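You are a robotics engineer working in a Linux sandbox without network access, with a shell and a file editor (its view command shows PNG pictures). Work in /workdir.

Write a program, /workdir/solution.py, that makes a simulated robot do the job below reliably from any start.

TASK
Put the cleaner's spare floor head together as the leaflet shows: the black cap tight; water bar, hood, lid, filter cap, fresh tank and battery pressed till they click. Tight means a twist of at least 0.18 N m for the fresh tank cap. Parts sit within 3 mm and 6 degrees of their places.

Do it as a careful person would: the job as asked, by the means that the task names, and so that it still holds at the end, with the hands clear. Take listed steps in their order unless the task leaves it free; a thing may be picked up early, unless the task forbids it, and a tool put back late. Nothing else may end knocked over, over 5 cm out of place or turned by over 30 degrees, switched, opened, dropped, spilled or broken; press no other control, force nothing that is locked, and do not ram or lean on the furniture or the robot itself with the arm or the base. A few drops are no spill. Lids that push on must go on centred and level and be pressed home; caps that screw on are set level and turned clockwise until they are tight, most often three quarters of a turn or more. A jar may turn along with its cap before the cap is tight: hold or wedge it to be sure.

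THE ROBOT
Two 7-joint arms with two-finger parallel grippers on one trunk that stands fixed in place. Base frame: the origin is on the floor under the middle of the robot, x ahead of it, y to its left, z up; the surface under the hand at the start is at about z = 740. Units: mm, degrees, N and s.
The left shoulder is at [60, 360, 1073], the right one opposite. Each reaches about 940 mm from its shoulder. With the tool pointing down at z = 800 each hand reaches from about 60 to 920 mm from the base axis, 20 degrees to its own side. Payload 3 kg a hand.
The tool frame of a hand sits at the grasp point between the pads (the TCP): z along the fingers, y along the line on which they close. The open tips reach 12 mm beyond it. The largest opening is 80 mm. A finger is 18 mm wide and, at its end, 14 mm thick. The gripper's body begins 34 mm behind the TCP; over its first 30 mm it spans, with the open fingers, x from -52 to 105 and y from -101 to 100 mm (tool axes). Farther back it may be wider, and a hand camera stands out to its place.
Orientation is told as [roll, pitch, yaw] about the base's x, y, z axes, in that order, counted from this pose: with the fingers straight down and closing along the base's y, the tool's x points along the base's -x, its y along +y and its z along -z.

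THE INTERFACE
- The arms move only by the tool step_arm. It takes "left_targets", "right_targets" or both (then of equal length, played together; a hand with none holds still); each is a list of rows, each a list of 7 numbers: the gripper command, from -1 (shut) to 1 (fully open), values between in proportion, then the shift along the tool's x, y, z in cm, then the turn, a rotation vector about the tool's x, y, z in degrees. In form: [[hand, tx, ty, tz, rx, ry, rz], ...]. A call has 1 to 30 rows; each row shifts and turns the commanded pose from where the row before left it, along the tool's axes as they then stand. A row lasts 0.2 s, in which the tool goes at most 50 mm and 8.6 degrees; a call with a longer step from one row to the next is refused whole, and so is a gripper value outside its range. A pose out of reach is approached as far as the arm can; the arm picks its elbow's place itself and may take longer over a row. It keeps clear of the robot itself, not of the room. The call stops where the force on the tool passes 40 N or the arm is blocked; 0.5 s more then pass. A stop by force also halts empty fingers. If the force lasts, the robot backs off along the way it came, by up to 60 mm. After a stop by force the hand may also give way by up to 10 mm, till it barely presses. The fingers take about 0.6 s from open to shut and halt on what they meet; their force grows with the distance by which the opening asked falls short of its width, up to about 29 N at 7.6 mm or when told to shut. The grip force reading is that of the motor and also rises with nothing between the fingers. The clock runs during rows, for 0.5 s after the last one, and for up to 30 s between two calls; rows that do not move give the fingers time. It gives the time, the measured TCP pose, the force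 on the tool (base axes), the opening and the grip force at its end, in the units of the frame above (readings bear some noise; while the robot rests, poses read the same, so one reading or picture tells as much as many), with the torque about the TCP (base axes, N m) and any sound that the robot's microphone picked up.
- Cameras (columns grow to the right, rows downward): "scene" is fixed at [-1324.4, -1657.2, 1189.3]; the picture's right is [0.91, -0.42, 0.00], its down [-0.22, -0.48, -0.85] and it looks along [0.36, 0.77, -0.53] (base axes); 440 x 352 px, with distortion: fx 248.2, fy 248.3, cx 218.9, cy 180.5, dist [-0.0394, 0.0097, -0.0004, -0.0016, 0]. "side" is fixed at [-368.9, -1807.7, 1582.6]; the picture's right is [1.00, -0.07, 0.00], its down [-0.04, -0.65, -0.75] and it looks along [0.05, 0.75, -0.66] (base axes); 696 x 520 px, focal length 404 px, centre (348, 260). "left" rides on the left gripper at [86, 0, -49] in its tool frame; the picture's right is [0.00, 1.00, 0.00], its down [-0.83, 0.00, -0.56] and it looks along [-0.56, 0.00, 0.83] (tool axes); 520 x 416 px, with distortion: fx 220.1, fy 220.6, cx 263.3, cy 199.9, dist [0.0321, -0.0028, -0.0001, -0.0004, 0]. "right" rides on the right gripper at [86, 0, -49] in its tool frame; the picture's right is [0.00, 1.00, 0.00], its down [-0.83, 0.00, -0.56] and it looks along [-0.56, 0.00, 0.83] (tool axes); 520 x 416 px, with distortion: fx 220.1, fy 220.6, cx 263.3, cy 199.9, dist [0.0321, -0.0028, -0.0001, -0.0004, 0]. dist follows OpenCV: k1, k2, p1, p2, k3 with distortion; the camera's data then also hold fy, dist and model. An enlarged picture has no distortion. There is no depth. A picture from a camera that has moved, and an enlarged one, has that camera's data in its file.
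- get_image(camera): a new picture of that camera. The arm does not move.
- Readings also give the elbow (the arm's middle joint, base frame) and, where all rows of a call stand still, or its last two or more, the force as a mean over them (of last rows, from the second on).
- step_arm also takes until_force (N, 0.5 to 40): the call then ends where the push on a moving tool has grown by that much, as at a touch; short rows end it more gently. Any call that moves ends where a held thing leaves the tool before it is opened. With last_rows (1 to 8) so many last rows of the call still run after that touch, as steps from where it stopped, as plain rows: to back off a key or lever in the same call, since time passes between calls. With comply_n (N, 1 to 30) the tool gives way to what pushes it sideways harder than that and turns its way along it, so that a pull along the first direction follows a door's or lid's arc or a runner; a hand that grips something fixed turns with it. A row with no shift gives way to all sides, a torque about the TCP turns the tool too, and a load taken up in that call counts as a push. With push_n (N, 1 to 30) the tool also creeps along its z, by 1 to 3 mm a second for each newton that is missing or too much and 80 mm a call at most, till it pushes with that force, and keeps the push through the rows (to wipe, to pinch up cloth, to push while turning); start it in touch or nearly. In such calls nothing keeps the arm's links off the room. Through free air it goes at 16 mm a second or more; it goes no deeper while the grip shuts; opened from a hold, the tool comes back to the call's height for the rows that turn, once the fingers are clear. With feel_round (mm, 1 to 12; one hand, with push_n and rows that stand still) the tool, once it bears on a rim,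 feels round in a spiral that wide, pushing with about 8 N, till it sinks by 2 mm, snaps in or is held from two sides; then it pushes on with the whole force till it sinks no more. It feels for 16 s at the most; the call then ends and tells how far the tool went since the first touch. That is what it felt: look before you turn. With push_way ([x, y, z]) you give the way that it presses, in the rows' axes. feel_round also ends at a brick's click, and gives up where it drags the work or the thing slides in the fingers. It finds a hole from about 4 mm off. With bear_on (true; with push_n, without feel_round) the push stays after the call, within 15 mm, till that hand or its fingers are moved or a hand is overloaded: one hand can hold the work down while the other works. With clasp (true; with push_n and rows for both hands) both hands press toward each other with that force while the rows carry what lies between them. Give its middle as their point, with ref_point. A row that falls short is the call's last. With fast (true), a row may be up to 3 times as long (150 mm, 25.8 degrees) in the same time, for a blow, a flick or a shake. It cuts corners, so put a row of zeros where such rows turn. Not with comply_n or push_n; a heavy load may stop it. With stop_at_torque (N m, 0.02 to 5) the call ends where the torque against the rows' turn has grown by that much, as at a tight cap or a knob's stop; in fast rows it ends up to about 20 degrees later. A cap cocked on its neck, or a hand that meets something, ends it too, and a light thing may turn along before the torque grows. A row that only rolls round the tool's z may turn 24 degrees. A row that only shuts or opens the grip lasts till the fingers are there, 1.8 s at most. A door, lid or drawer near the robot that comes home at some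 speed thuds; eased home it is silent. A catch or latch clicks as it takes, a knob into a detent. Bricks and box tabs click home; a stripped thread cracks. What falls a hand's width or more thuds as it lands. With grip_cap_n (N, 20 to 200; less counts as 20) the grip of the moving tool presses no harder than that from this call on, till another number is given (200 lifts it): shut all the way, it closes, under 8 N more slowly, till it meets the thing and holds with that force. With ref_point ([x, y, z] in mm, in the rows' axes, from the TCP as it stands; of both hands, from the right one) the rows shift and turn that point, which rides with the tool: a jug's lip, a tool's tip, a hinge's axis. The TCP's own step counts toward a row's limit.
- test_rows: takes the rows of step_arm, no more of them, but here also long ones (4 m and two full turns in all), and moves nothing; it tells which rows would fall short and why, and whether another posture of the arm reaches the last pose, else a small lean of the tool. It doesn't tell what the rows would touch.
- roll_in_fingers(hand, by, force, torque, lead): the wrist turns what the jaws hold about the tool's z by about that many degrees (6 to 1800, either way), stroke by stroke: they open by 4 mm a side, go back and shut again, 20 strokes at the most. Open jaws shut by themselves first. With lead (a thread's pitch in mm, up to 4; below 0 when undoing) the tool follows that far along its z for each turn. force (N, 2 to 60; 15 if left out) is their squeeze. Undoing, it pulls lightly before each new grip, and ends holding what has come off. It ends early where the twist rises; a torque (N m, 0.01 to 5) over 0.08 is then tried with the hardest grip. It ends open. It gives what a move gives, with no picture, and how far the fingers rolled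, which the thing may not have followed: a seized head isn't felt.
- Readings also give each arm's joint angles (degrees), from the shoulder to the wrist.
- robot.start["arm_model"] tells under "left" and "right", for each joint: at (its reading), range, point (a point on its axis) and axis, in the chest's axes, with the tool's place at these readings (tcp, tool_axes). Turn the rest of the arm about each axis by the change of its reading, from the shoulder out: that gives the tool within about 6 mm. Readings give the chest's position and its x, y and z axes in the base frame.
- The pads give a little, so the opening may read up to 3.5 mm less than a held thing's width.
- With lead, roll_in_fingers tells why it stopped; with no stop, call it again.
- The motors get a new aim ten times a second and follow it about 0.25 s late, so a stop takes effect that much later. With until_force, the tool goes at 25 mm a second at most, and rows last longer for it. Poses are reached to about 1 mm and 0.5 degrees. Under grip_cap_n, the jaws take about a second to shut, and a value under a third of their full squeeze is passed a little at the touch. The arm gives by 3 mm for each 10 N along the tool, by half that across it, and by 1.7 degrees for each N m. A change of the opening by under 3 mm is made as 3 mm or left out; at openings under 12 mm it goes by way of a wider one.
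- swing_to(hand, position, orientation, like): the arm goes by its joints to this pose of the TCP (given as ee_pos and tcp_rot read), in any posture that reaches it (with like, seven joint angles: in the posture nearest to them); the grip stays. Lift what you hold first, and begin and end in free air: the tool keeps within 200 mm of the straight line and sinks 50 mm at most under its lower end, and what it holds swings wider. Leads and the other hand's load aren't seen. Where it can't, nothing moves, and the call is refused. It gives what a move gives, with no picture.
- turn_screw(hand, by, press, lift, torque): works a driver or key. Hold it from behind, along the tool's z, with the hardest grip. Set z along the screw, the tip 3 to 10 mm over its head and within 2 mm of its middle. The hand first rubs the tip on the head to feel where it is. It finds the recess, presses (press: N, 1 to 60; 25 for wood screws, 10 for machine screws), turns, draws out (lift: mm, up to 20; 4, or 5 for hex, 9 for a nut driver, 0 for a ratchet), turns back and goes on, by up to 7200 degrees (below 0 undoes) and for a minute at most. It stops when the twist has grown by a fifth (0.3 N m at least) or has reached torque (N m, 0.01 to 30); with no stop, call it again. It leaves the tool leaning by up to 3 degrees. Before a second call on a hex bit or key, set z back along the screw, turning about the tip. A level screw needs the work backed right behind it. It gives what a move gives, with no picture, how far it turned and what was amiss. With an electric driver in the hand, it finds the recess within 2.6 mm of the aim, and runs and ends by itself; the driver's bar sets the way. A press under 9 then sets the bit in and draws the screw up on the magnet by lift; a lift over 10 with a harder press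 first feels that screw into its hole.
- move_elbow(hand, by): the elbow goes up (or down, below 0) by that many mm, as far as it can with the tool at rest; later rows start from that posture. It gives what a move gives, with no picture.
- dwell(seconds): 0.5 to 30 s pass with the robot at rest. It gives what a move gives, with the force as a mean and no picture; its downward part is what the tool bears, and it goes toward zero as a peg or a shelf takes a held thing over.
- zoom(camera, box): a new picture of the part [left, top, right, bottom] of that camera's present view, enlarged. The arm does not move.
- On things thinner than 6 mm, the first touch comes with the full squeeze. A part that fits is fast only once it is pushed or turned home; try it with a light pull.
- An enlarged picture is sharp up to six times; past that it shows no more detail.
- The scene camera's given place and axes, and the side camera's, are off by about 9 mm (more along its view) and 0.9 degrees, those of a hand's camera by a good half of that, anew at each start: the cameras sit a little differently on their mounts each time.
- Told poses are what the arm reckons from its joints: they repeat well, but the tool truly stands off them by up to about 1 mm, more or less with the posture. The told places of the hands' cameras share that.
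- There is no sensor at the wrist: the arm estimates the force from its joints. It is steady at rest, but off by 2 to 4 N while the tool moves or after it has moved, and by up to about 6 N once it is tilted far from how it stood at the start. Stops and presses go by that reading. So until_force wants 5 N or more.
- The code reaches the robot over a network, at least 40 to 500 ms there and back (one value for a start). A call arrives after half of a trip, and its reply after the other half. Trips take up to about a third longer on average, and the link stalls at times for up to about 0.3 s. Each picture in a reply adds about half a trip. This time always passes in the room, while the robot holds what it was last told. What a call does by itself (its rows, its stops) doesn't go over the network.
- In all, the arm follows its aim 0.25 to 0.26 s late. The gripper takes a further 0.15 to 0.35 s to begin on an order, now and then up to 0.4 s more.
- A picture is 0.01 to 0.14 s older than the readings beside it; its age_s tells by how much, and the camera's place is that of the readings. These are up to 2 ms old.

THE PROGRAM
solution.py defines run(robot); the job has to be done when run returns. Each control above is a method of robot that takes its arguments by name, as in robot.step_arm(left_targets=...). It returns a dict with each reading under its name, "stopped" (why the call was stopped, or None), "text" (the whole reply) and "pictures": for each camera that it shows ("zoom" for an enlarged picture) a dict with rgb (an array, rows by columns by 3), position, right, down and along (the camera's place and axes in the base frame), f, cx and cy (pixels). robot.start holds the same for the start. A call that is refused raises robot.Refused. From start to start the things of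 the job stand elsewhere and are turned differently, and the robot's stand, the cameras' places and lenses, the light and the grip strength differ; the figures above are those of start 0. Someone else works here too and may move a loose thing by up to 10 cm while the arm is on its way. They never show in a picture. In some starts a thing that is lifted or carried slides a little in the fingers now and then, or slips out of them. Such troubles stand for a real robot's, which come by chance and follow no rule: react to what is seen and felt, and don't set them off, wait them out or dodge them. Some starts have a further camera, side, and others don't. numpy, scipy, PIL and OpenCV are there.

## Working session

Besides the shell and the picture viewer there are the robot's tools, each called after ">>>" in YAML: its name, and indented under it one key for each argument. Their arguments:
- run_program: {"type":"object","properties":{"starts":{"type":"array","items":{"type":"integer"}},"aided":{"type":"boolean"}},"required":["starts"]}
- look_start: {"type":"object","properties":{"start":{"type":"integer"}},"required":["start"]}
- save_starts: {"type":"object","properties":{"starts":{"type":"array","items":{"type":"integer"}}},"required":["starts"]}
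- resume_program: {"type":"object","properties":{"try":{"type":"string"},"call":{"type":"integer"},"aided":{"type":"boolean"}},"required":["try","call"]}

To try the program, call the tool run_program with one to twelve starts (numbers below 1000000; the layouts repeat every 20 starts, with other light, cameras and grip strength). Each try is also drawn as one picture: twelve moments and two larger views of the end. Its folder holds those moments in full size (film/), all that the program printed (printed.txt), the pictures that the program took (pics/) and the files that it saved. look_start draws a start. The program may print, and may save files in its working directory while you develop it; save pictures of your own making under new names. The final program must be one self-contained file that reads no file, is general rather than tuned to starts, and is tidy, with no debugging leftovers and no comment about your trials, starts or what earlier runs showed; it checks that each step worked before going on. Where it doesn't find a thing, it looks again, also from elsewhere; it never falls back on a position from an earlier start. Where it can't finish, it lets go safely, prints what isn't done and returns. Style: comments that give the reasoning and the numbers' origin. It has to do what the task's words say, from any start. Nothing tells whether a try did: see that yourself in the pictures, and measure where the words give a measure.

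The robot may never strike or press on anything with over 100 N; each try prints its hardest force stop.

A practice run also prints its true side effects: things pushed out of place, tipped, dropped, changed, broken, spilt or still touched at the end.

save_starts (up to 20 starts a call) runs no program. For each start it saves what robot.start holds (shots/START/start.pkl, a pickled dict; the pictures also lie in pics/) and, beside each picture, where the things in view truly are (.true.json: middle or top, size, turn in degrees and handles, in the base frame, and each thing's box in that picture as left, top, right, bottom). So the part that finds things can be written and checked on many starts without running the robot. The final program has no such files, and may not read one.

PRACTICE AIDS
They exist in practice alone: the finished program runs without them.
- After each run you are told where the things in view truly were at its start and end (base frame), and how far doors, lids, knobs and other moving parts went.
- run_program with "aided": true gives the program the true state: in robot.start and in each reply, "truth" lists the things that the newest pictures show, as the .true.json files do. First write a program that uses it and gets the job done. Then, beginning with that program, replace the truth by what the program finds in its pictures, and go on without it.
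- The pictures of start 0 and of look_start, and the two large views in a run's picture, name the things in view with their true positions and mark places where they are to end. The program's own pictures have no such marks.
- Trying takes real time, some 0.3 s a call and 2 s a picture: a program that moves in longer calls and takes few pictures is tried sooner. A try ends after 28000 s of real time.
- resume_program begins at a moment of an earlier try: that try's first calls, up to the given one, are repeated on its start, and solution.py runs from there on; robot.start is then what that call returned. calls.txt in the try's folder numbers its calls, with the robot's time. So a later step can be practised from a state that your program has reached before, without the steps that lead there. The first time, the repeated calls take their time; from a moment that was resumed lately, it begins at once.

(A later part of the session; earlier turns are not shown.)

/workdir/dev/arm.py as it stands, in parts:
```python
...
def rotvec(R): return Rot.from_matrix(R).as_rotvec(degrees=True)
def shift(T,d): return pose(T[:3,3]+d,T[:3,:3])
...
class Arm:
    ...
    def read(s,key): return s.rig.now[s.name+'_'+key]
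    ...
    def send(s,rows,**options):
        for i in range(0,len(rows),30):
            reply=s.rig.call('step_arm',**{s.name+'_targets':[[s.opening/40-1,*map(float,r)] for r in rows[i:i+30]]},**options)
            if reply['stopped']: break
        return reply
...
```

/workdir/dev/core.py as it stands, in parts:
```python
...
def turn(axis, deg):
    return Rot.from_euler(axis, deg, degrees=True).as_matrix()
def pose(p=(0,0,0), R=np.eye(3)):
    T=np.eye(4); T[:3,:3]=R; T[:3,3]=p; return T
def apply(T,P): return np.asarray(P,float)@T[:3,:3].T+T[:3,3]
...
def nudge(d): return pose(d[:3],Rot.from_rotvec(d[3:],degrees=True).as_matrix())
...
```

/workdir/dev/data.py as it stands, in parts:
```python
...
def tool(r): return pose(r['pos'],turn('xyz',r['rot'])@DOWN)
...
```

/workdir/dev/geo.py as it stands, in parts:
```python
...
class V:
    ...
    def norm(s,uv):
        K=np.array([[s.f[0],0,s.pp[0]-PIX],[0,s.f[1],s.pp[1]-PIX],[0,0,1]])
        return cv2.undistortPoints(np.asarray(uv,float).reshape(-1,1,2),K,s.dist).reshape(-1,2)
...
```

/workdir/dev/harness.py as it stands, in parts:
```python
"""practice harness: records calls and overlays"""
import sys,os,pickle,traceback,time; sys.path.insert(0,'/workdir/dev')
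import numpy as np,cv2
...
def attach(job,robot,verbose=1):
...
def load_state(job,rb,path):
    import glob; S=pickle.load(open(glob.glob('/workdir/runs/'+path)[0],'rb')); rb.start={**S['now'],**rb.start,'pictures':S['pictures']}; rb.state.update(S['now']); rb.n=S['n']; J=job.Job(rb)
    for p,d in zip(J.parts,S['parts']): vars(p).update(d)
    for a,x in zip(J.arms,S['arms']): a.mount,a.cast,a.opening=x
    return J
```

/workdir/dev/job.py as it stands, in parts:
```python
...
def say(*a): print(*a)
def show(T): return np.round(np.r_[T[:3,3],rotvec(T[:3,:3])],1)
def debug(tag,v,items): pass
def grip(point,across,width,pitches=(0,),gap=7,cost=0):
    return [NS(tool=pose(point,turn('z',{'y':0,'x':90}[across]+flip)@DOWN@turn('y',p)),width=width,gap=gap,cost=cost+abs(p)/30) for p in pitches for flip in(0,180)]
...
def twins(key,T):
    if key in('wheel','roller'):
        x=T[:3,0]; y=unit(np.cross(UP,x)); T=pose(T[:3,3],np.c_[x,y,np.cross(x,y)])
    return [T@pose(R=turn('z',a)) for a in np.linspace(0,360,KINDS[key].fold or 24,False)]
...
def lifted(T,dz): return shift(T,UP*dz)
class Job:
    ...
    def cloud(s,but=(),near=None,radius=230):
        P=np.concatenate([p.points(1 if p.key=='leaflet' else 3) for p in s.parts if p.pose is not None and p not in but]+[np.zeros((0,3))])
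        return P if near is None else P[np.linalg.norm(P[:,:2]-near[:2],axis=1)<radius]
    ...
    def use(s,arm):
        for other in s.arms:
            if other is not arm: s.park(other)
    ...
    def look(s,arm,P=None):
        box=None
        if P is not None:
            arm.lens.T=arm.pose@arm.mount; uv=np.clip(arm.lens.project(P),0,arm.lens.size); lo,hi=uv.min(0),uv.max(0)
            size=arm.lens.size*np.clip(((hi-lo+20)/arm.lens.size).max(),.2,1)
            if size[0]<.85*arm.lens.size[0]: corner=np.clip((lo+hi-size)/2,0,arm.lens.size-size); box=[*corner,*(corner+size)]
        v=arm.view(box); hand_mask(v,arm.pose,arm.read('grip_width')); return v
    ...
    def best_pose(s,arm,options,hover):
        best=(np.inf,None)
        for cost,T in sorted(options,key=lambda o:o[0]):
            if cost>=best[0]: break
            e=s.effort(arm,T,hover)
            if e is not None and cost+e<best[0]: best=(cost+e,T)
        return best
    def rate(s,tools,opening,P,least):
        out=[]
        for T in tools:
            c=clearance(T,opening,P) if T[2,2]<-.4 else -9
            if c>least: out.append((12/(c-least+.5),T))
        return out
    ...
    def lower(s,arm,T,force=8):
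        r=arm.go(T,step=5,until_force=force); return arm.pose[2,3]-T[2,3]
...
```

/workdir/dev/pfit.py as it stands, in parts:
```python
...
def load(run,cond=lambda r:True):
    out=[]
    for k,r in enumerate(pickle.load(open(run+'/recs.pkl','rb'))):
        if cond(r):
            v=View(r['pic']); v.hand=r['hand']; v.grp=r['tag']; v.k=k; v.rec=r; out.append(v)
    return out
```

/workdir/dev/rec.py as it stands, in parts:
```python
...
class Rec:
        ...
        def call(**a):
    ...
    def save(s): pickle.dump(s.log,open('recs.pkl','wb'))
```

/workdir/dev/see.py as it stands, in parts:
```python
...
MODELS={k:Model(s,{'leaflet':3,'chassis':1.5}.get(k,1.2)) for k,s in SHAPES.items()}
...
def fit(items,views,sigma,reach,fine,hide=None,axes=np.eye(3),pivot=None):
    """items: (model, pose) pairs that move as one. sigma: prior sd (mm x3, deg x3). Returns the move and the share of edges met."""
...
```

```bash
cd /workdir && cat > solution.py <<'E'
import sys; sys.path.insert(0,'/workdir/dev')
import harness,job
from job import *
def run(robot):
    rb=harness.attach(job,robot,0); rb.limit=150
    J=harness.load_state(job,rb,'013*/state_305.pkl'); arm=J.arms[0]; arm.opening=0
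    def rep(tag,r):
        print(tag,arm.read('ee_pos'),arm.read('tcp_rot'),'F',arm.read('force'),'T',arm.read('torque'),r['stopped'] and r['stopped'][:70],[l for l in r['text'].split('\n') if 'heard' in l] or '')
    m=MODELS['cap']
    try:
        T0=arm.pose; C=pose(T0[:3,3]-[0,0,21]); arm.grip(52)
        print('neck',apply(J.chassis.pose,[-92,9,104]))
        for yaw in(-75,-30,15,60,-120):
            T=pose(T0[:3,3],turn('z',yaw)@DOWN); arm.go(T); arm.go(T)
            v=J.look(arm,apply(C,m.skin[::20])); tool=arm.pose
            for sg in ((2,2,2,1,1,1),(2,2,.1,.1,.1,1)):
                G,q=fit([(m,C)],[v],sg,6,.15); print(yaw,'cap',show(G@C),round(q,2),'in tool',apply(inv(tool)@G@C,[0,0,21]))
            job.debug('cap',v,[(m,G@C)])
            F=np.array(arm.read('force')); Q=np.array(arm.read('torque')); arm.opening=0; r=arm.send([[0]*6]*5); rep('shut',r)
            print('   dF tool',(arm.read('force')-F)@tool[:3,:3],'dT',(arm.read('torque')-Q)@tool[:3,:3],'dp',(arm.pose[:3,3]-tool[:3,3])@tool[:3,:3])
            r=arm.grip(52); print('   open',[l for l in r['text'].split('\n') if 'heard' in l])
        arm.go(lifted(arm.pose,45))
    finally: rb.save()
E
```

```text
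(no output)
```

>>> resume_program:
  try: "013_start18"
  call: 318

```text
start 18: the program ran to its end; ended at 542 s after 27 calls; force stops 0; side effects: none; picture: runs/016_start18/film.png
truly, at the start (base frame, mm): floor head chassis middle [533.0, 88.0, 778.0], turned -90.0 degrees; rear wheel middle [681.0, 418.0, 766.0], turned -91.0 degrees; short roller middle [438.0, 355.0, 767.0], turned -91.0 degrees; lint comb middle [576.0, 352.0, 758.0], turned -91.0 degrees; rear wheel middle [680.0, 364.0, 766.0], turned -91.0 degrees; short roller middle [515.0, 354.0, 767.0], turned -91.0 degrees; lint comb middle [618.0, 351.0, 758.0], turned -91.0 degrees; small dirty-water tank middle [653.0, -124.0, 783.0], turned -84.0 degrees; dirt basket middle [674.0, -301.0, 777.0], turned -84.0 degrees; red float middle [480.0, -201.0, 756.0], turned -84.0 degrees; foam filter middle [473.0, -135.0, 755.0], turned -84.0 degrees; inlet sieve middle [477.0, -266.0, 755.0], turned -84.0 degrees; water bar middle [401.0, -222.0, 755.0], turned -71.0 degrees; roller hood middle [562.0, 494.0, 763.0], turned -1.0 degrees; dirty tank lid middle [547.0, -314.0, 757.0], turned -84.0 degrees; filter cap middle [545.0, -130.0, 757.0], turned -84.0 degrees
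truly, at the end (base frame, mm): floor head chassis middle [533.0, 88.0, 778.0], turned -90.0 degrees; rear wheel middle [649.0, -4.0, 763.0], turned -90.0 degrees; rear wheel middle [649.0, 179.0, 763.0], turned -90.0 degrees; small dirty-water tank middle [566.0, -4.0, 801.0], turned -90.0 degrees; inlet sieve middle [542.0, 179.0, 846.0], turned 4.0 degrees; water bar middle [495.0, 88.0, 776.0], turned -90.0 degrees; roller hood middle [438.0, 88.0, 799.0], turned -90.0 degrees; dirty tank lid middle [566.0, -4.0, 848.0], turned -90.0 degrees; filter cap middle [566.0, -4.0, 863.0], turned -100.0 degrees; small fresh-water tank middle [565.0, 180.0, 806.0], turned -90.0 degrees; fresh tank cap middle [542.0, 180.0, 856.0], turned -63.0 degrees; battery pack middle [564.0, -198.0, 768.0], turned -180.0 degrees; parts tray middle [559.0, 409.0, 746.0], turned -91.0 degrees; leaflet middle [875.0, 40.0, 873.0], turned -88.0 degrees; station foot middle [565.0, 100.0, 525.0], turned -90.0 degrees; parts tray middle [565.0, -224.0, 747.0], turned -84.0 degrees
neck [542.83 180.03 845.1 ]
-75 cap [542.5 181.4 844.3   1.    0.1   0. ] 0.47 in tool [ 1.08  0.16 -1.18]
-75 cap [542.8 180.  843.1  -0.   -0.   -0.1] 0.5 in tool [ 0.07  0.11 -0.03]
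shut [542.7, 179.9, 864.1] [0.0, 0.0, -74.9] F [1.3, 0.4, 0.5] T [-0.11, 0.22, -0.08] None 
   dF tool [ 0.22 -0.04  0.3 ] dT [ 0.04 -0.02  0.02] dp [0. 0. 0.]
   open []
-30 cap [542.5 180.8 843.8  -0.3  -0.6  -0.1] 0.64 in tool [ 0.62  0.64 -0.61]
-30 cap [543.  180.4 843.1  -0.   -0.    0.1] 0.51 in tool [-0.22  0.58  0.08]
shut [542.6, 179.0, 864.3] [0.2, 0.0, -30.1] F [-0.1, -0.2, 1.0] T [0.06, 0.23, -0.15] None ['heard: pop']
   dF tool [ 0.08 -0.05 -1.4 ] dT [0.08 0.09 0.12] dp [-0.59 -0.82 -0.1 ]
   open ['heard: snap']
15 cap [541.9 179.8 843.6   0.1  -0.8  -0.1] 0.61 in tool [ 1.23  0.04 -0.82]
15 cap [542.3 179.9 843.1   0.   -0.1   0.2] 0.58 in tool [ 0.52  0.07 -0.33]
shut [542.8, 180.0, 863.9] [0.0, -0.1, 14.7] F [-0.6, -0.4, -0.7] T [0.11, 0.2, -0.02] None 
   dF tool [ 0.03 -0.1  -0.  ] dT [-0.    0.01  0.01] dp [-0.   0.  -0.1]
   open []
60 cap [542.1 180.3 843.4   1.6  -0.8  -0.1] 0.61 in tool [ 0.66  0.78 -0.28]
60 cap [542.1 180.3 843.1   0.1  -0.   -0.1] 0.54 in tool [ 0.01  0.82 -0.02]
shut [542.1, 180.4, 864.1] [-0.1, 0.2, 59.9] F [-0.1, 0.9, -0.7] T [0.05, 0.1, 0.07] None 
   dF tool [-0.53  0.08  0.7 ] dT [ 0.1  -0.05  0.01] dp [-0.08  0.86  0.  ]
   open []
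-120 cap [542.6 180.6 844.5   1.   -0.8  -0.1] 0.46 in tool [ 0.31  0.01 -0.96]
-120 cap [540.7 177.5 843.1  -0.   -0.   -0.3] 0.47 in tool [-2.81  0.01  0.39]
shut [541.9, 180.1, 863.6] [0.0, -0.1, -119.6] F [0.2, -0.2, 0.9] T [0.11, 0.14, -0.08] None 
   dF tool [-1.06  0.37 -0.6 ] dT [ 0.09  0.04 -0.  ] dp [-0.01 -0.23  0.9 ]
   open []
```

```bash
cd /workdir && cat > solution.py <<'E'
import sys; sys.path.insert(0,'/workdir/dev')
import harness,job
from job import *
def run(robot):
    rb=harness.attach(job,robot,0); rb.limit=150
    J=harness.load_state(job,rb,'013*/state_305.pkl'); arm=J.arms[0]; arm.opening=0
    try:
        arm.grip(60); arm.go(lifted(arm.pose,50)); C=[arm.pose]
        def do(tag,rows):
            arm.send(rows)
            for r in rows: C[0]=C[0]@nudge(np.r_[np.array(r[:3])*10,r[3:]])
            print(f'{tag:10s}',np.round(arm.pose[:3,3]-C[0][:3,3],1),np.round(rotvec(arm.pose[:3,:3]@C[0][:3,:3].T),1),'F',arm.read('force'))
        Z=[0]*6
        do('zero',[Z]); do('zero5',[Z]*5)
        for k in range(2):
            do('roll+',[[0,0,0,0,0,15]]*3); do('zero',[Z]); do('zero5',[Z]*5)
            do('roll-',[[0,0,0,0,0,-15]]*3); do('zero',[Z]); do('zero5',[Z]*5)
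        for ax in (0,1):
            for sg in(1,-1):
                r=[0]*6; r[ax]=3*sg; do(f'far{ax}{sg}',[r]*2); do('zero5',[Z]*5)
            for sg in(1,1,1,1,-1,-1,-1,-1):
                r=[0]*6; r[ax]=.04*sg; do(f'tiny{ax}{sg}',[r])
        for k in range(2):
            do('up',[[0,0,-1,0,0,0]]*2); do('down',[[0,0,.5,0,0,0]]*4); do('zero5',[Z]*5)
    finally: rb.save()
E
```

```text
(no output)
```

>>> resume_program:
  try: "013_start18"
  call: 318

```text
start 18: the program ran to its end; ended at 557 s after 46 calls; force stops 0; side effects: none; picture: runs/017_start18/film.png
truly, at the start (base frame, mm): floor head chassis middle [533.0, 88.0, 778.0], turned -90.0 degrees; rear wheel middle [681.0, 418.0, 766.0], turned -91.0 degrees; short roller middle [438.0, 355.0, 767.0], turned -91.0 degrees; lint comb middle [576.0, 352.0, 758.0], turned -91.0 degrees; rear wheel middle [680.0, 364.0, 766.0], turned -91.0 degrees; short roller middle [515.0, 354.0, 767.0], turned -91.0 degrees; lint comb middle [618.0, 351.0, 758.0], turned -91.0 degrees; small dirty-water tank middle [653.0, -124.0, 783.0], turned -84.0 degrees; dirt basket middle [674.0, -301.0, 777.0], turned -84.0 degrees; red float middle [480.0, -201.0, 756.0], turned -84.0 degrees; foam filter middle [473.0, -135.0, 755.0], turned -84.0 degrees; inlet sieve middle [477.0, -266.0, 755.0], turned -84.0 degrees; water bar middle [401.0, -222.0, 755.0], turned -71.0 degrees; roller hood middle [562.0, 494.0, 763.0], turned -1.0 degrees; dirty tank lid middle [547.0, -314.0, 757.0], turned -84.0 degrees; filter cap middle [545.0, -130.0, 757.0], turned -84.0 degrees
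truly, at the end (base frame, mm): floor head chassis middle [533.0, 88.0, 778.0], turned -90.0 degrees; rear wheel middle [649.0, -4.0, 763.0], turned -90.0 degrees; rear wheel middle [649.0, 179.0, 763.0], turned -90.0 degrees; small dirty-water tank middle [566.0, -4.0, 801.0], turned -90.0 degrees; inlet sieve middle [542.0, 180.0, 846.0], turned 4.0 degrees; water bar middle [495.0, 88.0, 776.0], turned -90.0 degrees; roller hood middle [438.0, 88.0, 799.0], turned -90.0 degrees; dirty tank lid middle [566.0, -4.0, 848.0], turned -90.0 degrees; filter cap middle [566.0, -4.0, 863.0], turned -100.0 degrees; small fresh-water tank middle [566.0, 180.0, 806.0], turned -90.0 degrees; fresh tank cap middle [543.0, 180.0, 856.0], turned -63.0 degrees; battery pack middle [564.0, -198.0, 768.0], turned -180.0 degrees; parts tray middle [559.0, 409.0, 746.0], turned -91.0 degrees; leaflet middle [875.0, 40.0, 873.0], turned -88.0 degrees; station foot middle [565.0, 100.0, 525.0], turned -90.0 degrees; parts tray middle [565.0, -224.0, 747.0], turned -84.0 degrees
0.3] [-0.2 -0.3  0.2] F [-0.1, 0.5, -0.5]
zero       [ 0.2  0.4 -0.3] [-0.1 -0.2 -0.2] F [-0.4, -0.1, -0.7]
zero5      [ 0.1  0.4 -0.3] [-0.1 -0.2 -0.2] F [-0.4, 0.0, -0.6]
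roll+      [ 0.  -0.1 -0.7] [ 0.  -0.1 -0.5] F [0.7, -1.6, -0.8]
zero       [ 0.   0.  -0.8] [ 0.  -0.1 -0.1] F [0.5, -1.2, -1.0]
zero5      [ 0.   0.  -0.8] [ 0.  -0.1 -0.1] F [0.5, -1.2, -1.0]
roll-      [ 0.  -0.4 -0.6] [ 0.  -0.1  0.1] F [0.0, -1.4, 0.9]
zero       [-0.1 -0.2 -0.6] [-0.  -0.2 -0.2] F [0.4, -1.5, 0.8]
zero5      [-0.1 -0.2 -0.6] [-0.  -0.2 -0.2] F [0.4, -1.5, 0.9]
far01      [-0.2  0.1 -0.5] [-0.  -0.2 -0.2] F [-0.4, 0.4, 1.2]
zero5      [-0.2 -0.1 -0.5] [-0.  -0.2 -0.2] F [-0.3, 0.4, 1.0]
far0-1     [-0.2  0.  -0.6] [ 0.  -0.1 -0.2] F [-1.1, 0.4, -0.3]
zero5      [-0.2  0.1 -0.7] [-0.  -0.2 -0.2] F [-0.1, 0.4, 0.1]
tiny01     [-0.1 -0.3 -0.7] [-0.  -0.2 -0.2] F [-0.2, 0.4, 0.2]
tiny01     [-0.6  0.1 -0.6] [-0.  -0.2 -0.2] F [0.4, -0.3, 0.9]
tiny01     [-0.5 -0.3 -0.5] [-0.  -0.2 -0.2] F [0.4, -0.2, 0.9]
tiny01     [-0.5 -0.6 -0.5] [-0.1 -0.1 -0.2] F [0.3, -0.2, 1.0]
tiny0-1    [-0.6 -0.3 -0.5] [-0.  -0.2 -0.2] F [0.3, -0.2, 0.9]
tiny0-1    [-0.7  0.1 -0.5] [-0.  -0.2 -0.2] F [0.4, -0.2, 1.0]
tiny0-1    [-0.4  0.  -0.4] [-0.1 -0.1 -0.2] F [-0.6, 0.6, 0.2]
tiny0-1    [-0.4  0.4 -0.4] [-0.  -0.2 -0.2] F [-0.5, 0.5, 0.2]
far11      [-0.2 -0.4 -1.1] [ 0.  -0.1 -0.2] F [0.8, -0.2, 0.6]
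zero5      [-0.4 -0.5 -0.8] [-0.  -0.2 -0.2] F [0.5, -0.7, 0.5]
far1-1     [ 0.  -0.7 -0.7] [-0.  -0.3 -0.2] F [0.2, -0.2, 0.2]
zero5      [ 0.3 -0.4 -0.6] [-0.  -0.2 -0.2] F [-0.3, 0.2, 0.1]
tiny11     [-0.1 -0.5 -0.6] [-0.  -0.2 -0.2] F [-0.3, 0.3, 0.1]
tiny11     [ 0.2 -0.  -0.6] [-0.1 -0.1 -0.2] F [-0.5, -0.7, -0.4]
tiny11     [-0.2 -0.1 -0.6] [-0.  -0.2 -0.2] F [-0.5, -0.6, -0.5]
tiny11     [-0.5 -0.2 -0.6] [-0.  -0.2 -0.2] F [-0.4, -0.6, -0.4]
tiny1-1    [-0.2 -0.1 -0.6] [-0.  -0.2 -0.2] F [-0.4, -0.6, -0.4]
tiny1-1    [ 0.2 -0.  -0.6] [-0.  -0.2 -0.2] F [-0.4, -0.6, -0.4]
tiny1-1    [-0.4 -0.4 -0.6] [-0.  -0.2 -0.2] F [-0.7, -1.0, -0.1]
tiny1-1    [ 0.  -0.2 -0.6] [-0.  -0.2 -0.2] F [-0.7, -1.1, -0.1]
up         [-0.3 -0.6 -0.3] [-0.  -0.2 -0.2] F [-0.2, -0.1, 0.2]
down       [ 0.2 -0.1  0. ] [-0.1 -0.1 -0.2] F [-0.4, 0.1, -0.3]
zero5      [ 0.2 -0.2  0.1] [-0.  -0.2 -0.2] F [-0.4, 0.1, -0.4]
up         [ 0.1 -0.2 -0.5] [-0.  -0.2 -0.2] F [-0.4, -0.2, -0.7]
down       [ 0.3 -0.3 -0.4] [-0.1 -0.1 -0.2] F [-0.2, 0.0, 1.4]
zero5      [ 0.4 -0.2 -0.3] [-0.  -0.2 -0.2] F [-0.2, 0.0, 1.4]
```

```bash
cd /workdir && cat runs/017*/printed.txt
```

```text
zero       [ 0.1 -0.1 -0.3] [0. 0. 0.] F [0.7, 0.2, 0.6]
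zero5      [ 0.1 -0.1 -0.3] [0. 0. 0.] F [0.7, 0.1, 0.7]
roll+      [ 0.   0.4 -0.6] [-0.3 -0.3 -0.6] F [-0.2, 1.2, -0.5]
zero       [-0.1 -0.3 -0.5] [-0.1 -0.2 -0.2] F [0.1, 2.0, 0.1]
zero5      [-0.1 -0.2 -0.5] [-0.1 -0.2 -0.2] F [0.1, 2.0, 0.1]
roll-      [ 0.1  0.6 -0.3] [-0.2 -0.3  0.2] F [-0.1, 0.5, -0.5]
zero       [ 0.2  0.4 -0.3] [-0.1 -0.2 -0.2] F [-0.4, -0.1, -0.7]
zero5      [ 0.1  0.4 -0.3] [-0.1 -0.2 -0.2] F [-0.4, 0.0, -0.6]
roll+      [ 0.  -0.1 -0.7] [ 0.  -0.1 -0.5] F [0.7, -1.6, -0.8]
zero       [ 0.   0.  -0.8] [ 0.  -0.1 -0.1] F [0.5, -1.2, -1.0]
zero5      [ 0.   0.  -0.8] [ 0.  -0.1 -0.1] F [0.5, -1.2, -1.0]
roll-      [ 0.  -0.4 -0.6] [ 0.  -0.1  0.1] F [0.0, -1.4, 0.9]
zero       [-0.1 -0.2 -0.6] [-0.  -0.2 -0.2] F [0.4, -1.5, 0.8]
zero5      [-0.1 -0.2 -0.6] [-0.  -0.2 -0.2] F [0.4, -1.5, 0.9]
far01      [-0.2  0.1 -0.5] [-0.  -0.2 -0.2] F [-0.4, 0.4, 1.2]
zero5      [-0.2 -0.1 -0.5] [-0.  -0.2 -0.2] F [-0.3, 0.4, 1.0]
far0-1     [-0.2  0.  -0.6] [ 0.  -0.1 -0.2] F [-1.1, 0.4, -0.3]
zero5      [-0.2  0.1 -0.7] [-0.  -0.2 -0.2] F [-0.1, 0.4, 0.1]
tiny01     [-0.1 -0.3 -0.7] [-0.  -0.2 -0.2] F [-0.2, 0.4, 0.2]
tiny01     [-0.6  0.1 -0.6] [-0.  -0.2 -0.2] F [0.4, -0.3, 0.9]
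tiny01     [-0.5 -0.3 -0.5] [-0.  -0.2 -0.2] F [0.4, -0.2, 0.9]
tiny01     [-0.5 -0.6 -0.5] [-0.1 -0.1 -0.2] F [0.3, -0.2, 1.0]
tiny0-1    [-0.6 -0.3 -0.5] [-0.  -0.2 -0.2] F [0.3, -0.2, 0.9]
tiny0-1    [-0.7  0.1 -0.5] [-0.  -0.2 -0.2] F [0.4, -0.2, 1.0]
tiny0-1    [-0.4  0.  -0.4] [-0.1 -0.1 -0.2] F [-0.6, 0.6, 0.2]
tiny0-1    [-0.4  0.4 -0.4] [-0.  -0.2 -0.2] F [-0.5, 0.5, 0.2]
far11      [-0.2 -0.4 -1.1] [ 0.  -0.1 -0.2] F [0.8, -0.2, 0.6]
zero5      [-0.4 -0.5 -0.8] [-0.  -0.2 -0.2] F [0.5, -0.7, 0.5]
far1-1     [ 0.  -0.7 -0.7] [-0.  -0.3 -0.2] F [0.2, -0.2, 0.2]
zero5      [ 0.3 -0.4 -0.6] [-0.  -0.2 -0.2] F [-0.3, 0.2, 0.1]
tiny11     [-0.1 -0.5 -0.6] [-0.  -0.2 -0.2] F [-0.3, 0.3, 0.1]
tiny11     [ 0.2 -0.  -0.6] [-0.1 -0.1 -0.2] F [-0.5, -0.7, -0.4]
tiny11     [-0.2 -0.1 -0.6] [-0.  -0.2 -0.2] F [-0.5, -0.6, -0.5]
tiny11     [-0.5 -0.2 -0.6] [-0.  -0.2 -0.2] F [-0.4, -0.6, -0.4]
tiny1-1    [-0.2 -0.1 -0.6] [-0.  -0.2 -0.2] F [-0.4, -0.6, -0.4]
tiny1-1    [ 0.2 -0.  -0.6] [-0.  -0.2 -0.2] F [-0.4, -0.6, -0.4]
tiny1-1    [-0.4 -0.4 -0.6] [-0.  -0.2 -0.2] F [-0.7, -1.0, -0.1]
tiny1-1    [ 0.  -0.2 -0.6] [-0.  -0.2 -0.2] F [-0.7, -1.1, -0.1]
up         [-0.3 -0.6 -0.3] [-0.  -0.2 -0.2] F [-0.2, -0.1, 0.2]
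down       [ 0.2 -0.1  0. ] [-0.1 -0.1 -0.2] F [-0.4, 0.1, -0.3]
zero5      [ 0.2 -0.2  0.1] [-0.  -0.2 -0.2] F [-0.4, 0.1, -0.4]
up         [ 0.1 -0.2 -0.5] [-0.  -0.2 -0.2] F [-0.4, -0.2, -0.7]
down       [ 0.3 -0.3 -0.4] [-0.1 -0.1 -0.2] F [-0.2, 0.0, 1.4]
zero5      [ 0.4 -0.2 -0.3] [-0.  -0.2 -0.2] F [-0.2, 0.0, 1.4]
```

```bash
cd /workdir && python3 - <<'E'
import json
t=json.load(open('shots/3/pics/000_left.true.json')); print(t['things'][1]); print([x['name'] for x in t['things']])
E
cat > solution.py <<'E'
import sys; sys.path.insert(0,'/workdir/dev')
import harness,job
from job import *
def run(robot):
    rb=harness.attach(job,robot,0); rb.limit=260
    J=Job(rb); say=job.say
    def T_of(t,key): return pose(t['middle'],turn('z',t.get('turn',t.get('turned',0))))@pose(-MODELS[key].mid)
    def things(r): return [(NAMES[t['name']],t) for t in r['truth'] if t['name'] in NAMES]
    for key,t in things(rb.start):
        p=next(p for p in J.parts if p.key==key and p.pose is None); p.pose=T_of(t,key)
    try:
        todo=[p for k in('roller','comb','vent','lid','float','hood','basket','dirty') for p in J.parts if p.key==k and p.pose is not None]
        for p in todo:
            g=p.kind.grips[0]; arm=J.arms[int(p.pose[1,3]<60)]
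            T=J.best_pose(arm,J.rate([T@g.tool for T in twins(p.key,p.pose)],g.width+14,J.cloud([p]),.5),90)[1]
            if T is None: continue
            def where(tag):
                r=J.rig.call('get_image',camera=arm.name); c=[t for k,t in things(r) if k==p.key]
                t=min(c,key=lambda t:np.linalg.norm(np.array(t['middle'])-arm.pose[:3,3])) if c else None
                return (np.array(t['middle']),t) if t else (np.zeros(3),None)
            J.use(arm); arm.opening=g.width+14; arm.go(lifted(arm.pose,max(0,930-arm.pose[2,3])),lifted(T,930-T[2,3]),lifted(T,70))
            if J.lower(arm,T)>4: say('X blocked',p.key); arm.go(lifted(T,150)); continue
            arm.grip(0); arm.grip(0)
            if abs(arm.read('grip_width')+1.5-g.width)>4: say('X width',p.key,arm.read('grip_width')); arm.grip(g.width+14); arm.go(lifted(T,150)); say('X  now at',where('')[1],'was',apply(p.pose,p.model.mid)); continue
            held=apply(inv(arm.pose)@p.pose,p.model.mid); side=np.array([0,-1 if arm.name=='left' else 1,0])
            t0=J.rig.now['time_s']; r=arm.go(lifted(T,30),step=10)
            if not r['stopped']: r=arm.go(lifted(T,130),shift(T,side*200+UP*130),step=35)
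            if not r['stopped']: r=arm.go(lifted(T,130),lifted(T,40),step=35)
            if r['stopped']:
                say('X slip',p.key,r['stopped'][:80],'after',r['time_s']-t0,'at',arm.pose[:3,3]-T[:3,3],r.get('heard')); arm.opening=80; arm.go(lifted(arm.pose,940-arm.pose[2,3])); say('X  now at',where('')[1],'was',apply(p.pose,p.model.mid)); continue
            m,t=where(''); d=apply(inv(arm.pose),m)-held
            if np.abs(d).max()>1.6: say('X slide',p.key,d,t); job.debug('slide',J.look(arm),[(p.model,arm.pose@inv(T)@p.pose)])
            J.lower(arm,T); arm.grip(g.width+14); arm.go(lifted(T,150))
    finally: rb.save()
E
```

```text
{'name': 'rear wheel', 'centre': [623.0, 477.0, 766.0], 'size': [30.0, 44.0, 44.0], 'yaw': -90.0, 'tilt': 2, 'foot_top_z': [743.0, 789.0], 'box': [372, 155, 395, 181]}
['floor head chassis', 'rear wheel', 'short roller', 'lint comb', 'rear wheel', 'short roller', 'lint comb', 'small dirty-water tank', 'dirt basket', 'red float', 'foam filter', 'inlet sieve', 'water bar', 'roller hood', 'dirty tank lid', 'filter cap']
```

```bash
cd /workdir && sed -i "s/pose(t\['middle'\],turn('z',t.get('turn',t.get('turned',0))))/pose(t['centre'],turn('z',t['yaw']))/; s/t\['middle'\]/t['centre']/g" solution.py && grep -c centre solution.py
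```

```text
3
```

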